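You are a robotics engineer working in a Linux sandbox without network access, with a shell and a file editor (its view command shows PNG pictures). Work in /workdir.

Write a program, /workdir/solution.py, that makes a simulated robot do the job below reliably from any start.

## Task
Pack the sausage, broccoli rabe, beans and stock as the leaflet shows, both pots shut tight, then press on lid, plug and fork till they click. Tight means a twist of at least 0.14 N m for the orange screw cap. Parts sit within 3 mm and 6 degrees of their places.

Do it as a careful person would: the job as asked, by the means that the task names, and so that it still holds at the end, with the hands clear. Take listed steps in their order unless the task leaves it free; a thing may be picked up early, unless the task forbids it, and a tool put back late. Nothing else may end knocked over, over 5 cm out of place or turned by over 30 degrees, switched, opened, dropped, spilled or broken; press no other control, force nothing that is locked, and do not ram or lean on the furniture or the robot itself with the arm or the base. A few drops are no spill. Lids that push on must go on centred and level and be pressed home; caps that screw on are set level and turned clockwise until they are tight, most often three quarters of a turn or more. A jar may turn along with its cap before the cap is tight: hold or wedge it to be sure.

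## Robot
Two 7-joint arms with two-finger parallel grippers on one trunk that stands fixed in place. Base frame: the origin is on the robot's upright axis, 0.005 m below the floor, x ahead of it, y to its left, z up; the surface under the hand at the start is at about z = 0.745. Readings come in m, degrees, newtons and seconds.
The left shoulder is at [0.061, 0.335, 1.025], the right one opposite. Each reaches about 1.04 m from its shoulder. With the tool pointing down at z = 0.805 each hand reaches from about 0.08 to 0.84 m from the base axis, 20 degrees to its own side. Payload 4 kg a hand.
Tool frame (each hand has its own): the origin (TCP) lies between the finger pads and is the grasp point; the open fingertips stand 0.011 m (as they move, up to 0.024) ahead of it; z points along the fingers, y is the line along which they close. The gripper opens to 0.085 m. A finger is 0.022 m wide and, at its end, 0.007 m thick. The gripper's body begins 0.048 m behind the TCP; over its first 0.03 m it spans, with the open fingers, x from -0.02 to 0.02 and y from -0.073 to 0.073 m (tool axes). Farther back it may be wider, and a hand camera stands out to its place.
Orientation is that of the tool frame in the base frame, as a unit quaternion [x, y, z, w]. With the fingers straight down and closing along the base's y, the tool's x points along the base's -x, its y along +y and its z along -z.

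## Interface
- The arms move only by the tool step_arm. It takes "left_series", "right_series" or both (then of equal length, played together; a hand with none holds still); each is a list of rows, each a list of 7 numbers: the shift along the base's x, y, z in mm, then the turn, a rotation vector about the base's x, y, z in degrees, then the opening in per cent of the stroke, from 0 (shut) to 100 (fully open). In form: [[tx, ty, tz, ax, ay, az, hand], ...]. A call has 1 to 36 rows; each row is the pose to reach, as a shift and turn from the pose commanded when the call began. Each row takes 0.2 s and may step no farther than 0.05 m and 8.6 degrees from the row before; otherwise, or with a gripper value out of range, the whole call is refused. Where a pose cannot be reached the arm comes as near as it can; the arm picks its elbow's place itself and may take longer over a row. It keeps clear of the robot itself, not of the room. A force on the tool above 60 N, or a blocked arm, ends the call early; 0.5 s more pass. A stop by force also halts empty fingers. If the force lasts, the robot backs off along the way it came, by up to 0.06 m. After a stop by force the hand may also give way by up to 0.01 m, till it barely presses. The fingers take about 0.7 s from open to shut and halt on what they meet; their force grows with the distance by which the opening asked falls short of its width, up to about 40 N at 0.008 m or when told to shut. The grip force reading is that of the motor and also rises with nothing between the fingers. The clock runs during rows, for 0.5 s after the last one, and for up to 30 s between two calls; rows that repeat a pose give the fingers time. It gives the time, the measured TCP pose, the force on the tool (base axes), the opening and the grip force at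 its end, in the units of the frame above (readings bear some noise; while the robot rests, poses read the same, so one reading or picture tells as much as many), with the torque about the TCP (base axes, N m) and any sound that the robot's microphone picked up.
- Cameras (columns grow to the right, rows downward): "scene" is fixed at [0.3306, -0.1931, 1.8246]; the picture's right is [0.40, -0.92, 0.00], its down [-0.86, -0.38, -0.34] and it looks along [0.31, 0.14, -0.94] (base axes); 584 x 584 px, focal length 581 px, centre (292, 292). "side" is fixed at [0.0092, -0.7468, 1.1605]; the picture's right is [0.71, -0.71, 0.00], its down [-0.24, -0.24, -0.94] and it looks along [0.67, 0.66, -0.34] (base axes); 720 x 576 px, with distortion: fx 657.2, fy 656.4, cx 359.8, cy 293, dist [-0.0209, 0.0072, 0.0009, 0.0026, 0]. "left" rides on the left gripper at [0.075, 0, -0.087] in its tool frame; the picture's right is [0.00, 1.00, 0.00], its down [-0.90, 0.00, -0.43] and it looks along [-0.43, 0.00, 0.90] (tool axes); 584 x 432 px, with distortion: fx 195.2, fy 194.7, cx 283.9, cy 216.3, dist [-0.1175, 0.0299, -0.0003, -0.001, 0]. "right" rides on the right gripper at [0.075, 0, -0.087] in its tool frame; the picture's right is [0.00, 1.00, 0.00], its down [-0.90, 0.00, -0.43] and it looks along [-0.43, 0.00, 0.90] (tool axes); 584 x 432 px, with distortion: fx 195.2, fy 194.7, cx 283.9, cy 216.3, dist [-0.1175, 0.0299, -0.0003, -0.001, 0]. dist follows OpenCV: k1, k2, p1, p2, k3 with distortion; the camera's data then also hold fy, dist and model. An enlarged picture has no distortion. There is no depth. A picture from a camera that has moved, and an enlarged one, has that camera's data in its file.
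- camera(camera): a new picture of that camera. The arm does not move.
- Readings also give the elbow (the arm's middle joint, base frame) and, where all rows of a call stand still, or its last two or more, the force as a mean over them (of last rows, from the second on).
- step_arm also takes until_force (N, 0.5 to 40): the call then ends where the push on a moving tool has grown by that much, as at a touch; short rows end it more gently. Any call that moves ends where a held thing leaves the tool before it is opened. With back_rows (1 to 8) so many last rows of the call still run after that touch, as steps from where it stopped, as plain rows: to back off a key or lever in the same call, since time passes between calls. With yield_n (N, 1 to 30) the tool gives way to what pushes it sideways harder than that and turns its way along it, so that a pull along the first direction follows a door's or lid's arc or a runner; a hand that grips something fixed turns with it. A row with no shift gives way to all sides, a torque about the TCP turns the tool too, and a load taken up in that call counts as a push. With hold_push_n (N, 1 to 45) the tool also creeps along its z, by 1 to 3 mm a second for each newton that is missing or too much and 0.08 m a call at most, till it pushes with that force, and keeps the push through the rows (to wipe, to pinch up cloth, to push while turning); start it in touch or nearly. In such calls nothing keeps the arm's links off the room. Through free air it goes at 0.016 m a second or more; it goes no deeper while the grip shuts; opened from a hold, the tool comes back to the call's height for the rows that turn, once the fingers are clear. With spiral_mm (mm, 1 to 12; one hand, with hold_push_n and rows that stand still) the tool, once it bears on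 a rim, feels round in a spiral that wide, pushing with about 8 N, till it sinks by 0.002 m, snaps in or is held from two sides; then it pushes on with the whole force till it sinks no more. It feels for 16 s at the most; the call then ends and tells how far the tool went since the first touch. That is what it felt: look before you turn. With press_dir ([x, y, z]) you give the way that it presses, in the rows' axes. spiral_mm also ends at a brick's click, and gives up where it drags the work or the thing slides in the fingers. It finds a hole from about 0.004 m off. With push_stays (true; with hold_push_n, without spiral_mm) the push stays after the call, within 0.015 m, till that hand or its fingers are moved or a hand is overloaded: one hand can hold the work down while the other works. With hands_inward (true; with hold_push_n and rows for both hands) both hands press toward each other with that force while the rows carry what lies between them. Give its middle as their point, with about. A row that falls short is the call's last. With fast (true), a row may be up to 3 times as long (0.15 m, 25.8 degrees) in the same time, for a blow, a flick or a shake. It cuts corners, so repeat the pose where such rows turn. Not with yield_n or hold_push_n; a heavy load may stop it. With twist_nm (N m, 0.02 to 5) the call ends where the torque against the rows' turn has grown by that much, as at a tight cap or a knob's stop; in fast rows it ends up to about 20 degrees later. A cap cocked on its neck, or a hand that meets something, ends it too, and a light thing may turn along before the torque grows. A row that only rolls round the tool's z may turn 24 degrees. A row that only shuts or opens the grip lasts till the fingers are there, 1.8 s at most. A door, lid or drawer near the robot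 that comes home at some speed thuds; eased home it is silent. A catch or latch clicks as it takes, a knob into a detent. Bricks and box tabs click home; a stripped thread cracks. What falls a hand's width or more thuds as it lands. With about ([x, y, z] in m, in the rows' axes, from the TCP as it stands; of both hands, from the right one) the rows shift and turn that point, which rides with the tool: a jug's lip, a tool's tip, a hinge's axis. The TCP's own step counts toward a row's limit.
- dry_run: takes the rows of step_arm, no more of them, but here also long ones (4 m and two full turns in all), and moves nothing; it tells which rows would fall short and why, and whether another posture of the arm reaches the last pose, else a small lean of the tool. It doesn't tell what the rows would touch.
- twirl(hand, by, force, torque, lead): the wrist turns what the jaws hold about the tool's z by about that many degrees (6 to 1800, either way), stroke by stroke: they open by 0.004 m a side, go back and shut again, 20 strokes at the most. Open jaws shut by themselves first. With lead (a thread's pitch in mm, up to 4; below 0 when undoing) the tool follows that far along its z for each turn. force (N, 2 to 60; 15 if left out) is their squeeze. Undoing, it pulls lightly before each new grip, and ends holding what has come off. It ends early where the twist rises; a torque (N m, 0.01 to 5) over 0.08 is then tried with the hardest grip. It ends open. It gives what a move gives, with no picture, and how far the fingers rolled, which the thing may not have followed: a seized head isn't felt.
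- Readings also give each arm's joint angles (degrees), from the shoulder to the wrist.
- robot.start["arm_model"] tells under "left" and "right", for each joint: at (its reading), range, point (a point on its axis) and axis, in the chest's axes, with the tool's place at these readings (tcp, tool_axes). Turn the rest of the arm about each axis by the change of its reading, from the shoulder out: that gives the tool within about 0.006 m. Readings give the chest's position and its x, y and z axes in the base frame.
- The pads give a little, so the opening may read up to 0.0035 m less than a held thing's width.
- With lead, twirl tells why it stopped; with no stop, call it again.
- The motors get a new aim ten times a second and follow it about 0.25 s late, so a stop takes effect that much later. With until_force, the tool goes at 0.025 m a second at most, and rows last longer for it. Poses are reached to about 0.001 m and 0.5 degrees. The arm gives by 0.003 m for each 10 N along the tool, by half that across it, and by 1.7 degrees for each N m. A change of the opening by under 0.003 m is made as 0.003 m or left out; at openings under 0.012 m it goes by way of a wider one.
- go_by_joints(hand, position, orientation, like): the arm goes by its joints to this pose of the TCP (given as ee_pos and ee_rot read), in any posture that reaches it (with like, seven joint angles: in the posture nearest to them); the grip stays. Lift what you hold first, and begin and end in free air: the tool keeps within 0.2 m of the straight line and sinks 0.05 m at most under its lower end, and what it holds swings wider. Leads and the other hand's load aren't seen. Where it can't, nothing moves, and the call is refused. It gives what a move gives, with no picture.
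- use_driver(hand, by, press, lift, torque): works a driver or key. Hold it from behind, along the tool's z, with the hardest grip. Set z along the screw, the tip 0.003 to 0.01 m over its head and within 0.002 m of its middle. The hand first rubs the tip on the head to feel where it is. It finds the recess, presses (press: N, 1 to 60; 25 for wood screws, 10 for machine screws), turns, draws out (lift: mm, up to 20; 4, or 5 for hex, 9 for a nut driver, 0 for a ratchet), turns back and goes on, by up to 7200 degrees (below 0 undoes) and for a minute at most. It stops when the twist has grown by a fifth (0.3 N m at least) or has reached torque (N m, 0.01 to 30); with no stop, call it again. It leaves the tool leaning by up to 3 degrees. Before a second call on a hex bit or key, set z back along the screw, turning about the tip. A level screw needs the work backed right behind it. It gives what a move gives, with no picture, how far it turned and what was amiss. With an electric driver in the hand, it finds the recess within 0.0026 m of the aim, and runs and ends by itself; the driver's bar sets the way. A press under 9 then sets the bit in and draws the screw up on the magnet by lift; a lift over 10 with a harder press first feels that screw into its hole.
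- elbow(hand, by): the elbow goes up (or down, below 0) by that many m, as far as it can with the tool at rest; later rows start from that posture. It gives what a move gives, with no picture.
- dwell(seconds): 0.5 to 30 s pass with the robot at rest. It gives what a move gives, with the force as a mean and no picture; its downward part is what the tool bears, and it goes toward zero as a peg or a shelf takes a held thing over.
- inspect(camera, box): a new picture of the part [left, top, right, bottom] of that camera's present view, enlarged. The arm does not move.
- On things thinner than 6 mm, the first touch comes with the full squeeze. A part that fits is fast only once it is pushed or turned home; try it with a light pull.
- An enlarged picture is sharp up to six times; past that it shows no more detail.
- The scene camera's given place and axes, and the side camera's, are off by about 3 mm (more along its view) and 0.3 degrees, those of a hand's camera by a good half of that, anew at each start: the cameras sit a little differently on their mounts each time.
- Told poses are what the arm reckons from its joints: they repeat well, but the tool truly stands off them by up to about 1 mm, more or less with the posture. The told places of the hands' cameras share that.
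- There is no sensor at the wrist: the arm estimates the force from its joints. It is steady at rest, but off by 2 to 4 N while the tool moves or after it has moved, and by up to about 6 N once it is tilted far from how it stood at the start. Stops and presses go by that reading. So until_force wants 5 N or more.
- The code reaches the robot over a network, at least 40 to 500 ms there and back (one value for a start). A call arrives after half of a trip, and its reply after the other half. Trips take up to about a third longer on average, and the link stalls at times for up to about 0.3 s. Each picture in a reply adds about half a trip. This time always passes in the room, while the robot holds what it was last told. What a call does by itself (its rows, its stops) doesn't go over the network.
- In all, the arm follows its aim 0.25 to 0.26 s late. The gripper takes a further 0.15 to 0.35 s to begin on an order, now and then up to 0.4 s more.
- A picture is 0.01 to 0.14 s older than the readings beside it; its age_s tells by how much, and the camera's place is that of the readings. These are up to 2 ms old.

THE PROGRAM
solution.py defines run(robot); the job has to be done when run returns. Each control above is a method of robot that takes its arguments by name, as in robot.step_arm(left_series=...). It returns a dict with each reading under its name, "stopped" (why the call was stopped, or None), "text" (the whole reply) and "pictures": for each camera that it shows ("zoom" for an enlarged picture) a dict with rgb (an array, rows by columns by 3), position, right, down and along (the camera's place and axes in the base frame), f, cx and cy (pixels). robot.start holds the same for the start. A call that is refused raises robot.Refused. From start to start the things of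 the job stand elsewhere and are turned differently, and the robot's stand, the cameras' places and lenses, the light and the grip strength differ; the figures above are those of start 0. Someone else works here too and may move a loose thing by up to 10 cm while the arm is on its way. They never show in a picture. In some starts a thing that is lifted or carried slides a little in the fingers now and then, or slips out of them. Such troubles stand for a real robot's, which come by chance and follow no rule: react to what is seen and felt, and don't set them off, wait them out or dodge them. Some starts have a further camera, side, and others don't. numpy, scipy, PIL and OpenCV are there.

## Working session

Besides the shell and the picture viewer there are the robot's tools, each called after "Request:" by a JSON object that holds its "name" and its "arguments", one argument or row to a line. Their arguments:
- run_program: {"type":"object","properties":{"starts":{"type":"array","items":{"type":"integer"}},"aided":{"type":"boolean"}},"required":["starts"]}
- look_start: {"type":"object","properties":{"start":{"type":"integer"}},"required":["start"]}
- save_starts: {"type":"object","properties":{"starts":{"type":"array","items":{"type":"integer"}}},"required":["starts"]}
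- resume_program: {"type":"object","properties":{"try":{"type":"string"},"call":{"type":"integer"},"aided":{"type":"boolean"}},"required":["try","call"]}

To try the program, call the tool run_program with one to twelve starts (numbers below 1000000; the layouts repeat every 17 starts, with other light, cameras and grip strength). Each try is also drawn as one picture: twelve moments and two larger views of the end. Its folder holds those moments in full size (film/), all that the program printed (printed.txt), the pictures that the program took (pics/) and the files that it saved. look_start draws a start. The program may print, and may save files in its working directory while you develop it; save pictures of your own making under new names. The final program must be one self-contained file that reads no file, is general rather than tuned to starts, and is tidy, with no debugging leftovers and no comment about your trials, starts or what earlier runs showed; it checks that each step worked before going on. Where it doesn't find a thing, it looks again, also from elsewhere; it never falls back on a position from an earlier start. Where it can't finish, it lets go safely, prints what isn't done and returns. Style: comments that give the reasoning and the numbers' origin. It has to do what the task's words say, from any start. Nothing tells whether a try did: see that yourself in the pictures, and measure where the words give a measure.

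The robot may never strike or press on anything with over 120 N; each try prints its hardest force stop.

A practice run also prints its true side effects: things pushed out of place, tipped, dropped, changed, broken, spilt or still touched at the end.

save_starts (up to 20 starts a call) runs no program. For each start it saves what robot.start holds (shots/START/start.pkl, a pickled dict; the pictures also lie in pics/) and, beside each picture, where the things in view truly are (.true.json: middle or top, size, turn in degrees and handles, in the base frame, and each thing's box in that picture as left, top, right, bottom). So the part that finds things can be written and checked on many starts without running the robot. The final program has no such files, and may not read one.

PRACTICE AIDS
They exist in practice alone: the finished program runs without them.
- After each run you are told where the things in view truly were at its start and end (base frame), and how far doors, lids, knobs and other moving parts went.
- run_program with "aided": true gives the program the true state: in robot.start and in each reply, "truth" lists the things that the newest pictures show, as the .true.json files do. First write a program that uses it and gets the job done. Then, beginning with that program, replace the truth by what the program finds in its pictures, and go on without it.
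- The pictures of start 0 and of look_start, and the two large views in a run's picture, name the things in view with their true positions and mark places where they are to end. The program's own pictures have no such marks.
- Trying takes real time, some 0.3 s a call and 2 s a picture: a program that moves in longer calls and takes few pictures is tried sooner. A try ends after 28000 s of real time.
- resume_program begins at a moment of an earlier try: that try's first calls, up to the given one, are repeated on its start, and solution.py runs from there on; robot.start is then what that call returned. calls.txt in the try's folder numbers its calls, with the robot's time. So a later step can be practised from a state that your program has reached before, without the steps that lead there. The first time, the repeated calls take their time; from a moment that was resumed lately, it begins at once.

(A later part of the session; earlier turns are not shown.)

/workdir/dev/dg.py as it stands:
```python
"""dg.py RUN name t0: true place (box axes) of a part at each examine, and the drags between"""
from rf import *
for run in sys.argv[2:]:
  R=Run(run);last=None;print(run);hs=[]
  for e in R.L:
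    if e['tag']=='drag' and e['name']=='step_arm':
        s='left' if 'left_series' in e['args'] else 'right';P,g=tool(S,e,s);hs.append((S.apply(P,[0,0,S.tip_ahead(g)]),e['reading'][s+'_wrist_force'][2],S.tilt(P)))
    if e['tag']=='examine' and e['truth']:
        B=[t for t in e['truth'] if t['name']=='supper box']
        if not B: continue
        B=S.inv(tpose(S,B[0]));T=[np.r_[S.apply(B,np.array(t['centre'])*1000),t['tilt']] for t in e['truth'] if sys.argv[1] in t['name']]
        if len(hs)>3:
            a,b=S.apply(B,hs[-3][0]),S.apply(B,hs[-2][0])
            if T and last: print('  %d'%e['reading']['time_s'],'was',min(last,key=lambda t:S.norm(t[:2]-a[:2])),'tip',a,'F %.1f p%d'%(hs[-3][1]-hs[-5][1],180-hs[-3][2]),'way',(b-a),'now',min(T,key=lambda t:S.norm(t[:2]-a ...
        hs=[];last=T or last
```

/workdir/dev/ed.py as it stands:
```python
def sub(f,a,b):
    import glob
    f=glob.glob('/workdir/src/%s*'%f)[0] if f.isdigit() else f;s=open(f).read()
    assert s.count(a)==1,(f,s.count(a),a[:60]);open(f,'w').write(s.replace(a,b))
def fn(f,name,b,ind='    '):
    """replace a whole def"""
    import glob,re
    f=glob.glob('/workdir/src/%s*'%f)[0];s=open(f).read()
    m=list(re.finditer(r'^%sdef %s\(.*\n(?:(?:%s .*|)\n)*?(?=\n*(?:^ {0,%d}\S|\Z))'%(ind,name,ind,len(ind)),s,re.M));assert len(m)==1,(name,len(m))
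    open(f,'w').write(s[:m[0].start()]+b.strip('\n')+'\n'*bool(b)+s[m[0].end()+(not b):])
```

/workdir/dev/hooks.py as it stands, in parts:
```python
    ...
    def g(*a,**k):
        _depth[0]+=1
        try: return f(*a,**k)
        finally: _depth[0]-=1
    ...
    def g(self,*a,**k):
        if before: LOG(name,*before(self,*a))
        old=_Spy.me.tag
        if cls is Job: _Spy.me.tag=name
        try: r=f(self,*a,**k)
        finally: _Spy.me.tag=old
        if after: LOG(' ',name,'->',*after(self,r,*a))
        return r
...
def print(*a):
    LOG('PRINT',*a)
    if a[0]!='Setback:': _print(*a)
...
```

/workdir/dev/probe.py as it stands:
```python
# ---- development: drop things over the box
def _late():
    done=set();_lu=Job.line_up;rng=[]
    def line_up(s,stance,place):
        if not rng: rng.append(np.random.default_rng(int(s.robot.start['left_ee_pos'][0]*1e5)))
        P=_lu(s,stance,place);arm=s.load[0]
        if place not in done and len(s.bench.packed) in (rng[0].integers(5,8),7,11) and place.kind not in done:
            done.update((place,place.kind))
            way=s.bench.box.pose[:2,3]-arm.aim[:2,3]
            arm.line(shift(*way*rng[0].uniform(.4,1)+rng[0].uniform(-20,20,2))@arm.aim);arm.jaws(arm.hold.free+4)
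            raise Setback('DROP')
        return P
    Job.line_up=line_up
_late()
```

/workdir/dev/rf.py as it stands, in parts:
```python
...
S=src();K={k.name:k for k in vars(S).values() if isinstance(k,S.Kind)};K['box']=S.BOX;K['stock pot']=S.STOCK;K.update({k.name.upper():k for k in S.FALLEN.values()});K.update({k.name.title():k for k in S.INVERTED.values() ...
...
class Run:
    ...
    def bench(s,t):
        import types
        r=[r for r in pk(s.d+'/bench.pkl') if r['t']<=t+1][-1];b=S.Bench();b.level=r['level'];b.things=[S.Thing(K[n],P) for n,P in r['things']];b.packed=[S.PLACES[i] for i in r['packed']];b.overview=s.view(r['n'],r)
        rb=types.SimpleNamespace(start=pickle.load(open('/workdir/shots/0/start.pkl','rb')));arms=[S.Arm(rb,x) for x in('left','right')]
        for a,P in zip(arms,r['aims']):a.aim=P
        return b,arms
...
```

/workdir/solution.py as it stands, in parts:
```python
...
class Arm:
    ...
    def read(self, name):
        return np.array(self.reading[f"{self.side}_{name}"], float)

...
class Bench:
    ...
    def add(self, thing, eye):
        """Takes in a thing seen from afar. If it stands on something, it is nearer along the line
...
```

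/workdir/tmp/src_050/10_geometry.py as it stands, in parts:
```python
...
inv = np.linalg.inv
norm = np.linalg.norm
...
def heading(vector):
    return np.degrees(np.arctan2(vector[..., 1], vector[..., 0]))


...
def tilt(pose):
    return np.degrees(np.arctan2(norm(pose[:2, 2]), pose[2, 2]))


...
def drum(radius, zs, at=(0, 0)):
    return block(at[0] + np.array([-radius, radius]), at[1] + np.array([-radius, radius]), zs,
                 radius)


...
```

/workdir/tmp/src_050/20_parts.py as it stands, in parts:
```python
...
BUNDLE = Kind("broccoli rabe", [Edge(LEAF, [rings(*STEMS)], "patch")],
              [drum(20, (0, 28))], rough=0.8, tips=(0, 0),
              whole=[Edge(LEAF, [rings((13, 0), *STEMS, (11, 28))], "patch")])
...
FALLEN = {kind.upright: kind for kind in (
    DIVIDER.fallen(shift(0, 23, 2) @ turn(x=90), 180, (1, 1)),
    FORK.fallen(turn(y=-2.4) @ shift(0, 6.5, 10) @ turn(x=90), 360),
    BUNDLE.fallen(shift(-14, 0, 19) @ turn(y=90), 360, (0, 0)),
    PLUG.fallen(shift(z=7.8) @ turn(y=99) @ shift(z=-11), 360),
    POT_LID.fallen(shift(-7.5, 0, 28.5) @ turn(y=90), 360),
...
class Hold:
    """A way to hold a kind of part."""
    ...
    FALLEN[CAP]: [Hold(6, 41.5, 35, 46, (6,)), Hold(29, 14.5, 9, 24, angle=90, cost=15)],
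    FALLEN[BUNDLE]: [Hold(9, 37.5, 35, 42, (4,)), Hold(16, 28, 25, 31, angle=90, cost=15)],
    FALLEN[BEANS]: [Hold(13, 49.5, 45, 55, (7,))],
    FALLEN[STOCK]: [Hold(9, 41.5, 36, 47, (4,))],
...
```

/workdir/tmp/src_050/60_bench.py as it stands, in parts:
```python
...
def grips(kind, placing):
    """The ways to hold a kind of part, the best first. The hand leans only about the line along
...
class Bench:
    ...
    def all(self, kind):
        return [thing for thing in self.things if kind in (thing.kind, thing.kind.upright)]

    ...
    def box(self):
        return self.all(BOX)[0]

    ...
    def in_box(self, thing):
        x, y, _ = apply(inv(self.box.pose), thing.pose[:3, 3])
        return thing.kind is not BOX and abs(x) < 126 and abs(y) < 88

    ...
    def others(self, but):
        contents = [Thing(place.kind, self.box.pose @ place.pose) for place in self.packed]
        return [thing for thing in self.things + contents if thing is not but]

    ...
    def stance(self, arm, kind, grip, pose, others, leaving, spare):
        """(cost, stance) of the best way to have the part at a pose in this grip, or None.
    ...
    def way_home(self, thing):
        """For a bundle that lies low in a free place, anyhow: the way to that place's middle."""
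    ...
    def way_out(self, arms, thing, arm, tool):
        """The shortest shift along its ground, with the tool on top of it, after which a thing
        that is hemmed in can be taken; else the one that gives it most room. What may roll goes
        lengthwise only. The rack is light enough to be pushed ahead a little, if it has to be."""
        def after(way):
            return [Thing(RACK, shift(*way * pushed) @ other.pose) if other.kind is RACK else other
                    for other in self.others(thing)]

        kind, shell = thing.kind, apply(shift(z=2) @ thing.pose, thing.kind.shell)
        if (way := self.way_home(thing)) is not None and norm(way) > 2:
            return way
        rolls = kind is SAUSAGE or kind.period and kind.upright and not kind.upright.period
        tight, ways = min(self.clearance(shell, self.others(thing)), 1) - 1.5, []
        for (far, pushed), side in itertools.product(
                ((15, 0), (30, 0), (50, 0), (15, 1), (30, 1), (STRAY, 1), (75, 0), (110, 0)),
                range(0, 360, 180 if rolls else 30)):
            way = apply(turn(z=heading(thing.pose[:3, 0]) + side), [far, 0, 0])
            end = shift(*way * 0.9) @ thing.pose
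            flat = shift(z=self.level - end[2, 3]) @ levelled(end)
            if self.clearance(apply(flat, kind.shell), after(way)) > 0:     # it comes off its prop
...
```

```bash
cd /workdir/dev; export OMP_NUM_THREADS=1; python sum.py 050 | sed 's/ (L[0-9]*).*\[\([0-9]*\) DROP\] k E:\([bB][rR][oO]\)/ \1 \2/; s/ E:/ /g; s/DRAG/D/g; s/\[[0-9]* nogrip bro\]/NG/g; s/ e[0-9] / /g' | cut -c1-420; python dg.py brocc 050_start5070 050_start5113 050_start5002 050_start5006 | sed 's/  */ /g; s/\. \?\]/]/g' | awk 'NR<26'
```

```text
5002 453 BRO(z4 t90/87) D BRO(z4 t90/84) D BRO(z4 t90/84) D BRO(z4 t90/84) D BRO(z4 t90/84) D BRO(z4 t90/84) D BRO(z4 t90/85) D BRO(z4 t90/85) D BRO(z4 t90/85) D BRO(z4 t90/85) NOTDONE [766 JUDGE 16 bro brocc[-16.2, 2.5, 5.0] y0 t85 bea sto gre ora box plu for]
5003 529 Bro(z5 t180/180) D Bro(z5 t180/180) D Bro(z5 t180/180) D Bro(z5 t180/180) Bro/l26 HAND=0.3=0.3=0.1=0.1=0.3=0.4=0.5... (1079 left the) gre/l6 [1126 DROP] k GRE(z21 t69/69) GRE/l29 > gre(z0 t0/0).=0.1=0.2=0.2=0.3=0.4=0.3... [1433 JUDGE 16]
5006 486 bro(z21 t45/53) D bro(z19 t39/49) D bro(z11 t14/27) D bro(z9 t17/31) D bro(z9 t16/31) D bro(z9 t17/32) D bro(z10 t16/32) D bro(z8 t16/31) D bro(z8 t15/31) D bro(z9 t19/32) NOTDONE [1053 JUDGE 16 brocc[12.7, -12.0, -0.0] y0 t0 brocc[-12.2, 16.4, 6.0] y0 t32 brocc[0.9, 5.3, -0.0] y0 t0 bea sto gre ora box plu for]
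5016 658 bro(z3 t0/0) D bro(z4 t0/0) D bro(z4 t0/0)=0.3=0.1=0.4=0.2=0.2=0.8... gre/r7 [974 DROP] k gre(z31 t7/0) gre/l17=2.4.=0.1=0.3=0.4=0.2=0.2=0.8. PLU(z-0 t99/98) PLU/l16 > PLU(z-1 t99/98) PLU/l18 > plu(z-0 t0/0). for(z-0 t0/0). [1444 JUDGE 16 sausa[0.5, 2.2, 0.5] y0 t15]
5045 731 Bro(z7 t145/126) D BRO(z4 t90/102) D BRO(z4 t90/84) D bro(z8 t13/28) D bro(z11 t33/46) D bro(z8 t10/23) D bro(z8 t9/23) D bro(z7 t8/23) D bro(z7 t9/23) D bro(z7 t9/23) D bro(z7 t9/23) D bro(z7 t10/23) D bro(z7 t8/23) D bro(z7 t8/23) D bro(z6 t8/21) D bro(z7 t7/21) D bro(z4 t0/0) D bro(z3 t0/0)=0.5=0.4=0.3=0.2=0.3=0.5 bea(z1 t0/0)... (1642 left the) gre/l6 [1679 DROP] k gre(z21 t20/19) D gre(z22 t19/19) D [17
5048 440 Bro(z5 t180/180) Bro/l16 HAND=0.1 bro/r15 >.=0.3=0.3=0.4=0.1=0.2=0.3 bea(z0 t0/0)... ora/l5 [957 DROP] k ORA(z22 t64/64) ORA/l30 > ora(z12 t0/0) ora/l9 [1115 orange cap has been moved] ora(z12 t0/0). (1289 left the)=0.3=0.4=0.3=0.1=0.2=0.3. p p*.. [1489 JUDGE 16]
5070 (L4) div/l3=0.0. SLIDE... bro(z0 t0/0) bro/l2=1.3 D bro(z4 t0/0) bro/r16 >. bro/r20 > bro/l3 [642 SLIP 17] k bro(z25 t52/113) D bro(z17 t30/130) D bro(z18 t29/131) bro/l60 [815 jaws missed bro] bro(z18 t34/128) D bro(z17 t25/135) bro/l50 (939 left the) [941 jaws missed bro] bro(z18 t33/129) D NG bro(z19 t32/129) D NG bro(z18 t32/129) NOTDONE [1090 JUDGE 16 sausa[-2.8, 1.0, 0.5] y0 t0 bro sausa[-3.0, -1.5, 0.5] y
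5113 649 BRO(z4 t90/85) D BRO(z4 t90/84) D BRO(z4 t90/84) D BRO(z4 t90/102) D BRO(z4 t90/84) D BRO(z4 t90/84) D BRO(z4 t90/84) D BRO(z4 t90/84) D BRO(z4 t90/84) D BRO(z4 t90/84) NOTDONE [1100 JUDGE 16 brocc[1.4, 4.2, -0.0] y0 t0 brocc[-3.5, -3.0, 6.0] y0 t84 bea sto gre ora box plu for]
050_start5070
 443 was [-319. 163. 14. 0] tip [16.9 49.7 31.9] F 2.4 p0 way [1. 4.5 0.1] now [19.1 56. 18. 0]
 705 was [-35.4 -26.2 32. 113] tip [-26.1 -24.9 48.7] F 4.6 p0 way [-15.3 1.3 -0.8] now [-36.8 -27.9 29. 130]
 760 was [-36.8 -27.9 29. 130] tip [-31.8 -24.8 47.5] F 3.3 p0 way [ -2. -13.4 -0] now [-36.8 -27.9 29. 131]
 883 was [-37.3 -28.3 28. 128] tip [-31.5 -24.2 47.6] F 2.8 p0 way [ -1.8 -13.2 -0.6] now [-37.3 -28.3 29. 135]
050_start5113
 717 was [ 15.2 -58. 24. 85] tip [ 16.3 -57. 41.8] F 4.0 p0 way [1.8 3.1 0.3] now [ 15.4 -57. 24. 84]
 763 was [ 15.4 -57. 24. 84] tip [ 16.2 -55.3 41.7] F 3.4 p0 way [2. 1.5 0.2] now [ 15.4 -57. 24. 84]
 808 was [ 15.4 -57. 24. 84] tip [ 16.7 -55.6 41.5] F 5.9 p0 way [1.3 2.7 0.3] now [ 14.3 -62.9 23. 102]
 852 was [ 14.3 -62.9 23. 102] tip [ 14.8 -62.1 41.4] F 4.8 p0 way [ 3. 10.4 0.1] now [ 15.4 -57. 24. 84]
 895 was [ 15.4 -57. 24. 84] tip [ 16.6 -55.4 41.6] F 6.3 p0 way [2. 2.7 0.3] now [ 15.4 -57. 24. 84]
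 939 was [ 15.4 -57. 24. 84] tip [ 16.7 -55.4 41.7] F 3.9 p0 way [1.8 3.1 0.3] now [ 15.4 -57. 24. 84]
 982 was [ 15.4 -57. 24. 84] tip [ 16.3 -55.4 41.5] F 5.4 p0 way [1. 2.9 0.1] now [ 15.4 -57. 24. 84]
 1024 was [ 15.4 -57. 24. 84] tip [ 16.6 -54.9 41.4] F 3.6 p0 way [0.7 2.6 0.2] now [ 15.4 -57. 24. 84]
 1068 was [ 15.4 -57. 24. 84] tip [ 17.2 -55.3 41.2] F 4.2 p0 way [0.9 2.6 0.2] now [ 15.4 -57. 24. 84]
050_start5002
 502 was [ 3.1 0.3 23. 87] tip [ 0.8 1.2 41.1] F 5.1 p0 way [18.2 -2.2 0.7] now [ 2.4 1.5 23. 84]
 532 was [ 2.4 1.5 23. 84] tip [ 1.1 1.9 40.8] F 6.8 p0 way [17.2 -2.7 0.2] now [ 2.4 1.5 23. 84]
 562 was [ 2.4 1.5 23. 84] tip [ 1.3 1.5 41] F 5.4 p0 way [17.7 -1.9 0] now [ 2.4 1.5 23. 84]
 593 was [ 2.4 1.5 23. 84] tip [ 1. 1.5 40.4] F 6.2 p0 way [18.3 -2.7 0.4] now [ 2.4 1.5 23. 84]
 623 was [ 2.4 1.5 23. 84] tip [ 1.3 2.6 40.3] F 7.5 p0 way [18. -2.4 0.2] now [ 2.6 2.5 23. 84]
 654 was [ 2.6 2.5 23. 84] tip [ 1.1 2.9 40.5] F 6.3 p0 way [19.1 -3. 0.2] now [ 2.6 2.5 23. 85]
 685 was [ 2.6 2.5 23. 85] tip [ 0.7 2.6 40.3] F 7.2 p0 way [19.1 -2.7 0.5] now [ 2.6 2.5 23. 85]
 716 was [ 2.6 2.5 23. 85] tip [ 1.3 2.2 41.1] F 5.2 p0 way [18.6 -2.5 -0.1] now [ 2.6 2.5 23. 85]
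 747 was [ 2.6 2.5 23. 85] tip [ 0.2 2.3 40.5] F 4.4 p0 way [18.9 -2.6 0.3] now [ 2.6 2.5 23. 85]
```

```bash
cd /workdir/dev; export OMP_NUM_THREADS=1; cat > _e.py <<'E'
from ed import *
sub('20','''    FALLEN[BUNDLE]: [Hold(9, 37.5, 35, 42, (4,)), Hold(16, 28, 25, 31, angle=90, cost=15)],
''','''    FALLEN[BUNDLE]: [Hold(9, 37.5, 35, 42, (4,)), Hold(16, 37.5, 34, 40, (0, -7, 7), cost=10),
                     Hold(16, 28, 25, 31, angle=90, cost=15),
                     Hold(27, 25, 20, 29, angle=90, cost=25)],
''')
sub('20','''              [drum(20, (0, 28))], rough=0.8''','''              [drum(20, (0, 18)), drum(17.6, (18, 28))], rough=0.8''')
sub('60','''        if (way := self.way_home(thing)) is not None and norm(way) > 2:
            return way
''','''        way = self.way_home(thing)
        if way is not None and norm(way) > 2 and thing.corrections % 3:
            return way
''')
E
python _e.py; cat > _t.py <<'E'
from rf import *
for run,ts in (('050_start5002',(485,600)),('050_start5113',(680,760,850)),('050_start5006',(520,700,900)),('050_start5070',(680,900)),('049_start5070',(790,860)),('050_start5045',(760,830,880))):
  R=Run(run)
  for t in ts:
    b,arms=R.bench(t)
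    th=[x for x in b.all(S.BUNDLE) if b.in_box(x)]
    if not th: continue
    th=th[0];L=S.inv(b.box.pose)@th.pose;others=b.others(th)
    ok=sorted({(g.hold.tip,g.hold.angle) for g in S.grips(th.kind,False) for a in arms if b.stance(a,th.kind,g,th.pose,others,False,6)})
    print(run[-4:],t,bool(th.kind.upright),L[:3,3],'yaw %.0f tilt %.0f'%(S.heading(L[:3,0]),S.tilt(L)),ok)
E
python _t.py
```

```text
5002 485 True [1.  1.1 3.8] yaw 175 tilt 0 [(16, 0)]
5002 600 True [0.7 2.1 3.7] yaw -177 tilt 0 [(16, 0)]
5113 680 True [ 15.5 -57.    4.2] yaw 78 tilt 0 []
5113 760 True [ 16.  -56.5   4. ] yaw 76 tilt 0 []
5113 850 True [ 14.6 -64.1   4. ] yaw -108 tilt 0 []
5006 520 False [ 11.8 -15.3  21.1] yaw 103 tilt 45 []
5006 700 False [  6.3 -31.2   8.7] yaw 94 tilt 17 []
5006 900 False [  6.4 -32.4   9.4] yaw 94 tilt 16 []
5070 680 False [-47.1 -30.3  25.2] yaw -92 tilt 52 []
5070 900 False [-41.7 -32.3  16.8] yaw -101 tilt 25 [(21.5, 0)]
5070 790 True [ 12.1 -64.4   4.2] yaw -109 tilt 0 []
5070 860 True [ 14.6 -56.4   3.9] yaw 72 tilt 0 []
5045 760 True [ 33.6 -74.    7.6] yaw 74 tilt 35 []
5045 830 True [ 25.5 -62.5   3.9] yaw -67 tilt 0 []
5045 880 True [ 20.3 -54.8   3.9] yaw 109 tilt 0 [(27, 90)]
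```

```bash
cd /workdir && cat build.sh && wc -l src/*.py && awk 'length>100 {print FILENAME": "FNR}' src/*.py && diff -r src tmp/src_050 | head -80
```

```text
#!/bin/bash
cd /workdir
python - "$1" <<'P'
import glob,sys
s='\n\n\n'.join(open(f).read().strip('\n') for f in sorted(glob.glob('src/*.py')))+'\n'
if sys.argv[1]!='clean': s+='\n'+open('dev/spy.py').read()+open('dev/hooks.py').read()
if sys.argv[1]=='drop': s+=open('dev/drops.py').read()
if sys.argv[1]=='probe': s+=open('dev/probe.py').read()
open('solution.py','w').write(s);compile(s,'s','exec');print(s.count('\n'),'lines')
P
python -m pyflakes solution.py 2>/dev/null | head
   137 src/10_geometry.py
   334 src/20_parts.py
   245 src/30_arm.py
   149 src/40_view.py
   319 src/50_fit.py
   542 src/60_bench.py
   770 src/70_job.py
  2496 total
diff -r src/20_parts.py tmp/src_050/20_parts.py
161c161
<               [drum(20, (0, 18)), drum(17.6, (18, 28))], rough=0.8, tips=(0, 0),
---
>               [drum(20, (0, 28))], rough=0.8, tips=(0, 0),
294,296c294
<     FALLEN[BUNDLE]: [Hold(9, 37.5, 35, 42, (4,)), Hold(16, 37.5, 34, 40, (0, -7, 7), cost=10),
<                      Hold(16, 28, 25, 31, angle=90, cost=15),
<                      Hold(27, 25, 20, 29, angle=90, cost=25)],
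---
>     FALLEN[BUNDLE]: [Hold(9, 37.5, 35, 42, (4,)), Hold(16, 28, 25, 31, angle=90, cost=15)],
diff -r src/60_bench.py tmp/src_050/60_bench.py
438,439c438
<         way = self.way_home(thing)
<         if way is not None and norm(way) > 2 and thing.corrections % 3:
---
>         if (way := self.way_home(thing)) is not None and norm(way) > 2:
```

```bash
cd /workdir && ./build.sh clean && python - <<'P'
import ast,re,collections
s=open('solution.py').read()
t=ast.parse(s)
defs=set()
for n in ast.walk(t):
    if isinstance(n,(ast.FunctionDef,ast.ClassDef)): defs.add(n.name)
for n in t.body:
    if isinstance(n,ast.Assign):
        for x in n.targets:
            for y in ast.walk(x):
                if isinstance(y,ast.Name): defs.add(y.id)
    if isinstance(n,(ast.Import,ast.ImportFrom)):
        for a in n.names: defs.add((a.asname or a.name).split('.')[0])
uses=collections.Counter()
for n in ast.walk(t):
    if isinstance(n,ast.Name) and isinstance(n.ctx,ast.Load): uses[n.id]+=1
    if isinstance(n,ast.Attribute) and isinstance(n.ctx,ast.Load): uses[n.attr]+=1
print('unused', [d for d in defs if not uses[d]])
# attributes stored never loaded
st=set(n.attr for n in ast.walk(t) if isinstance(n,ast.Attribute) and isinstance(n.ctx,ast.Store))
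print('attrs', [a for a in st if not uses[a]])
# unused locals / args
for f in ast.walk(t):
    if isinstance(f,ast.FunctionDef):
        loads={n.id for n in ast.walk(f) if isinstance(n,ast.Name) and isinstance(n.ctx,ast.Load)}
        stores={n.id for n in ast.walk(f) if isinstance(n,ast.Name) and isinstance(n.ctx,ast.Store)}
        args={a.arg for a in f.args.args+f.args.kwonlyargs}
        un=[x for x in (stores|args)-loads if x not in('_','self','cls')]
        if un: print(f.name,un)
# undefined names
import builtins
glob=set(defs)|set(dir(builtins))
for n in ast.walk(t):
    if isinstance(n,ast.Name) and isinstance(n.ctx,ast.Store): glob.add(n.id)
    if isinstance(n,ast.arg): glob.add(n.arg)
    if isinstance(n,ast.ExceptHandler) and n.name: glob.add(n.name)
print('undefined',{n.id for n in ast.walk(t) if isinstance(n,ast.Name) and n.id not in glob})
P
grep -n -i -E "trial|start [0-9]|starts|run [0-9]|earlier run|tried|debug|TODO|practice|truth|open\(" solution.py | head -40; grep -n "print(" solution.py
```

```text
2508 lines
unused ['__init__']
attrs []
undefined set()
24:    """A step did not go as planned; it may be tried again after a fresh look."""
691:        way than another. The jaws make no step under 3 mm, so each new try starts from open."""
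984:    starts = [(pose, 4)] + [(shift(*aside) @ pose, span) for span in (16, 8) for aside in [
986:    return surest(fit([view], kind, start, doubt, span) for start, span in starts)
2160:        tried again close by: the seats leave only about 1 mm of play. Heights are good to about
2406:                print("Setback:", trouble)
2502:            print(f"Not done ({reason}):", ", ".join(left) or "sliding the box back")
2504:            print(f"Not done: the {place.kind.name} {self.flaws[place]}")
```

```bash
cd /workdir && cp -r src tmp/src_051
```

```text
(no output)
```

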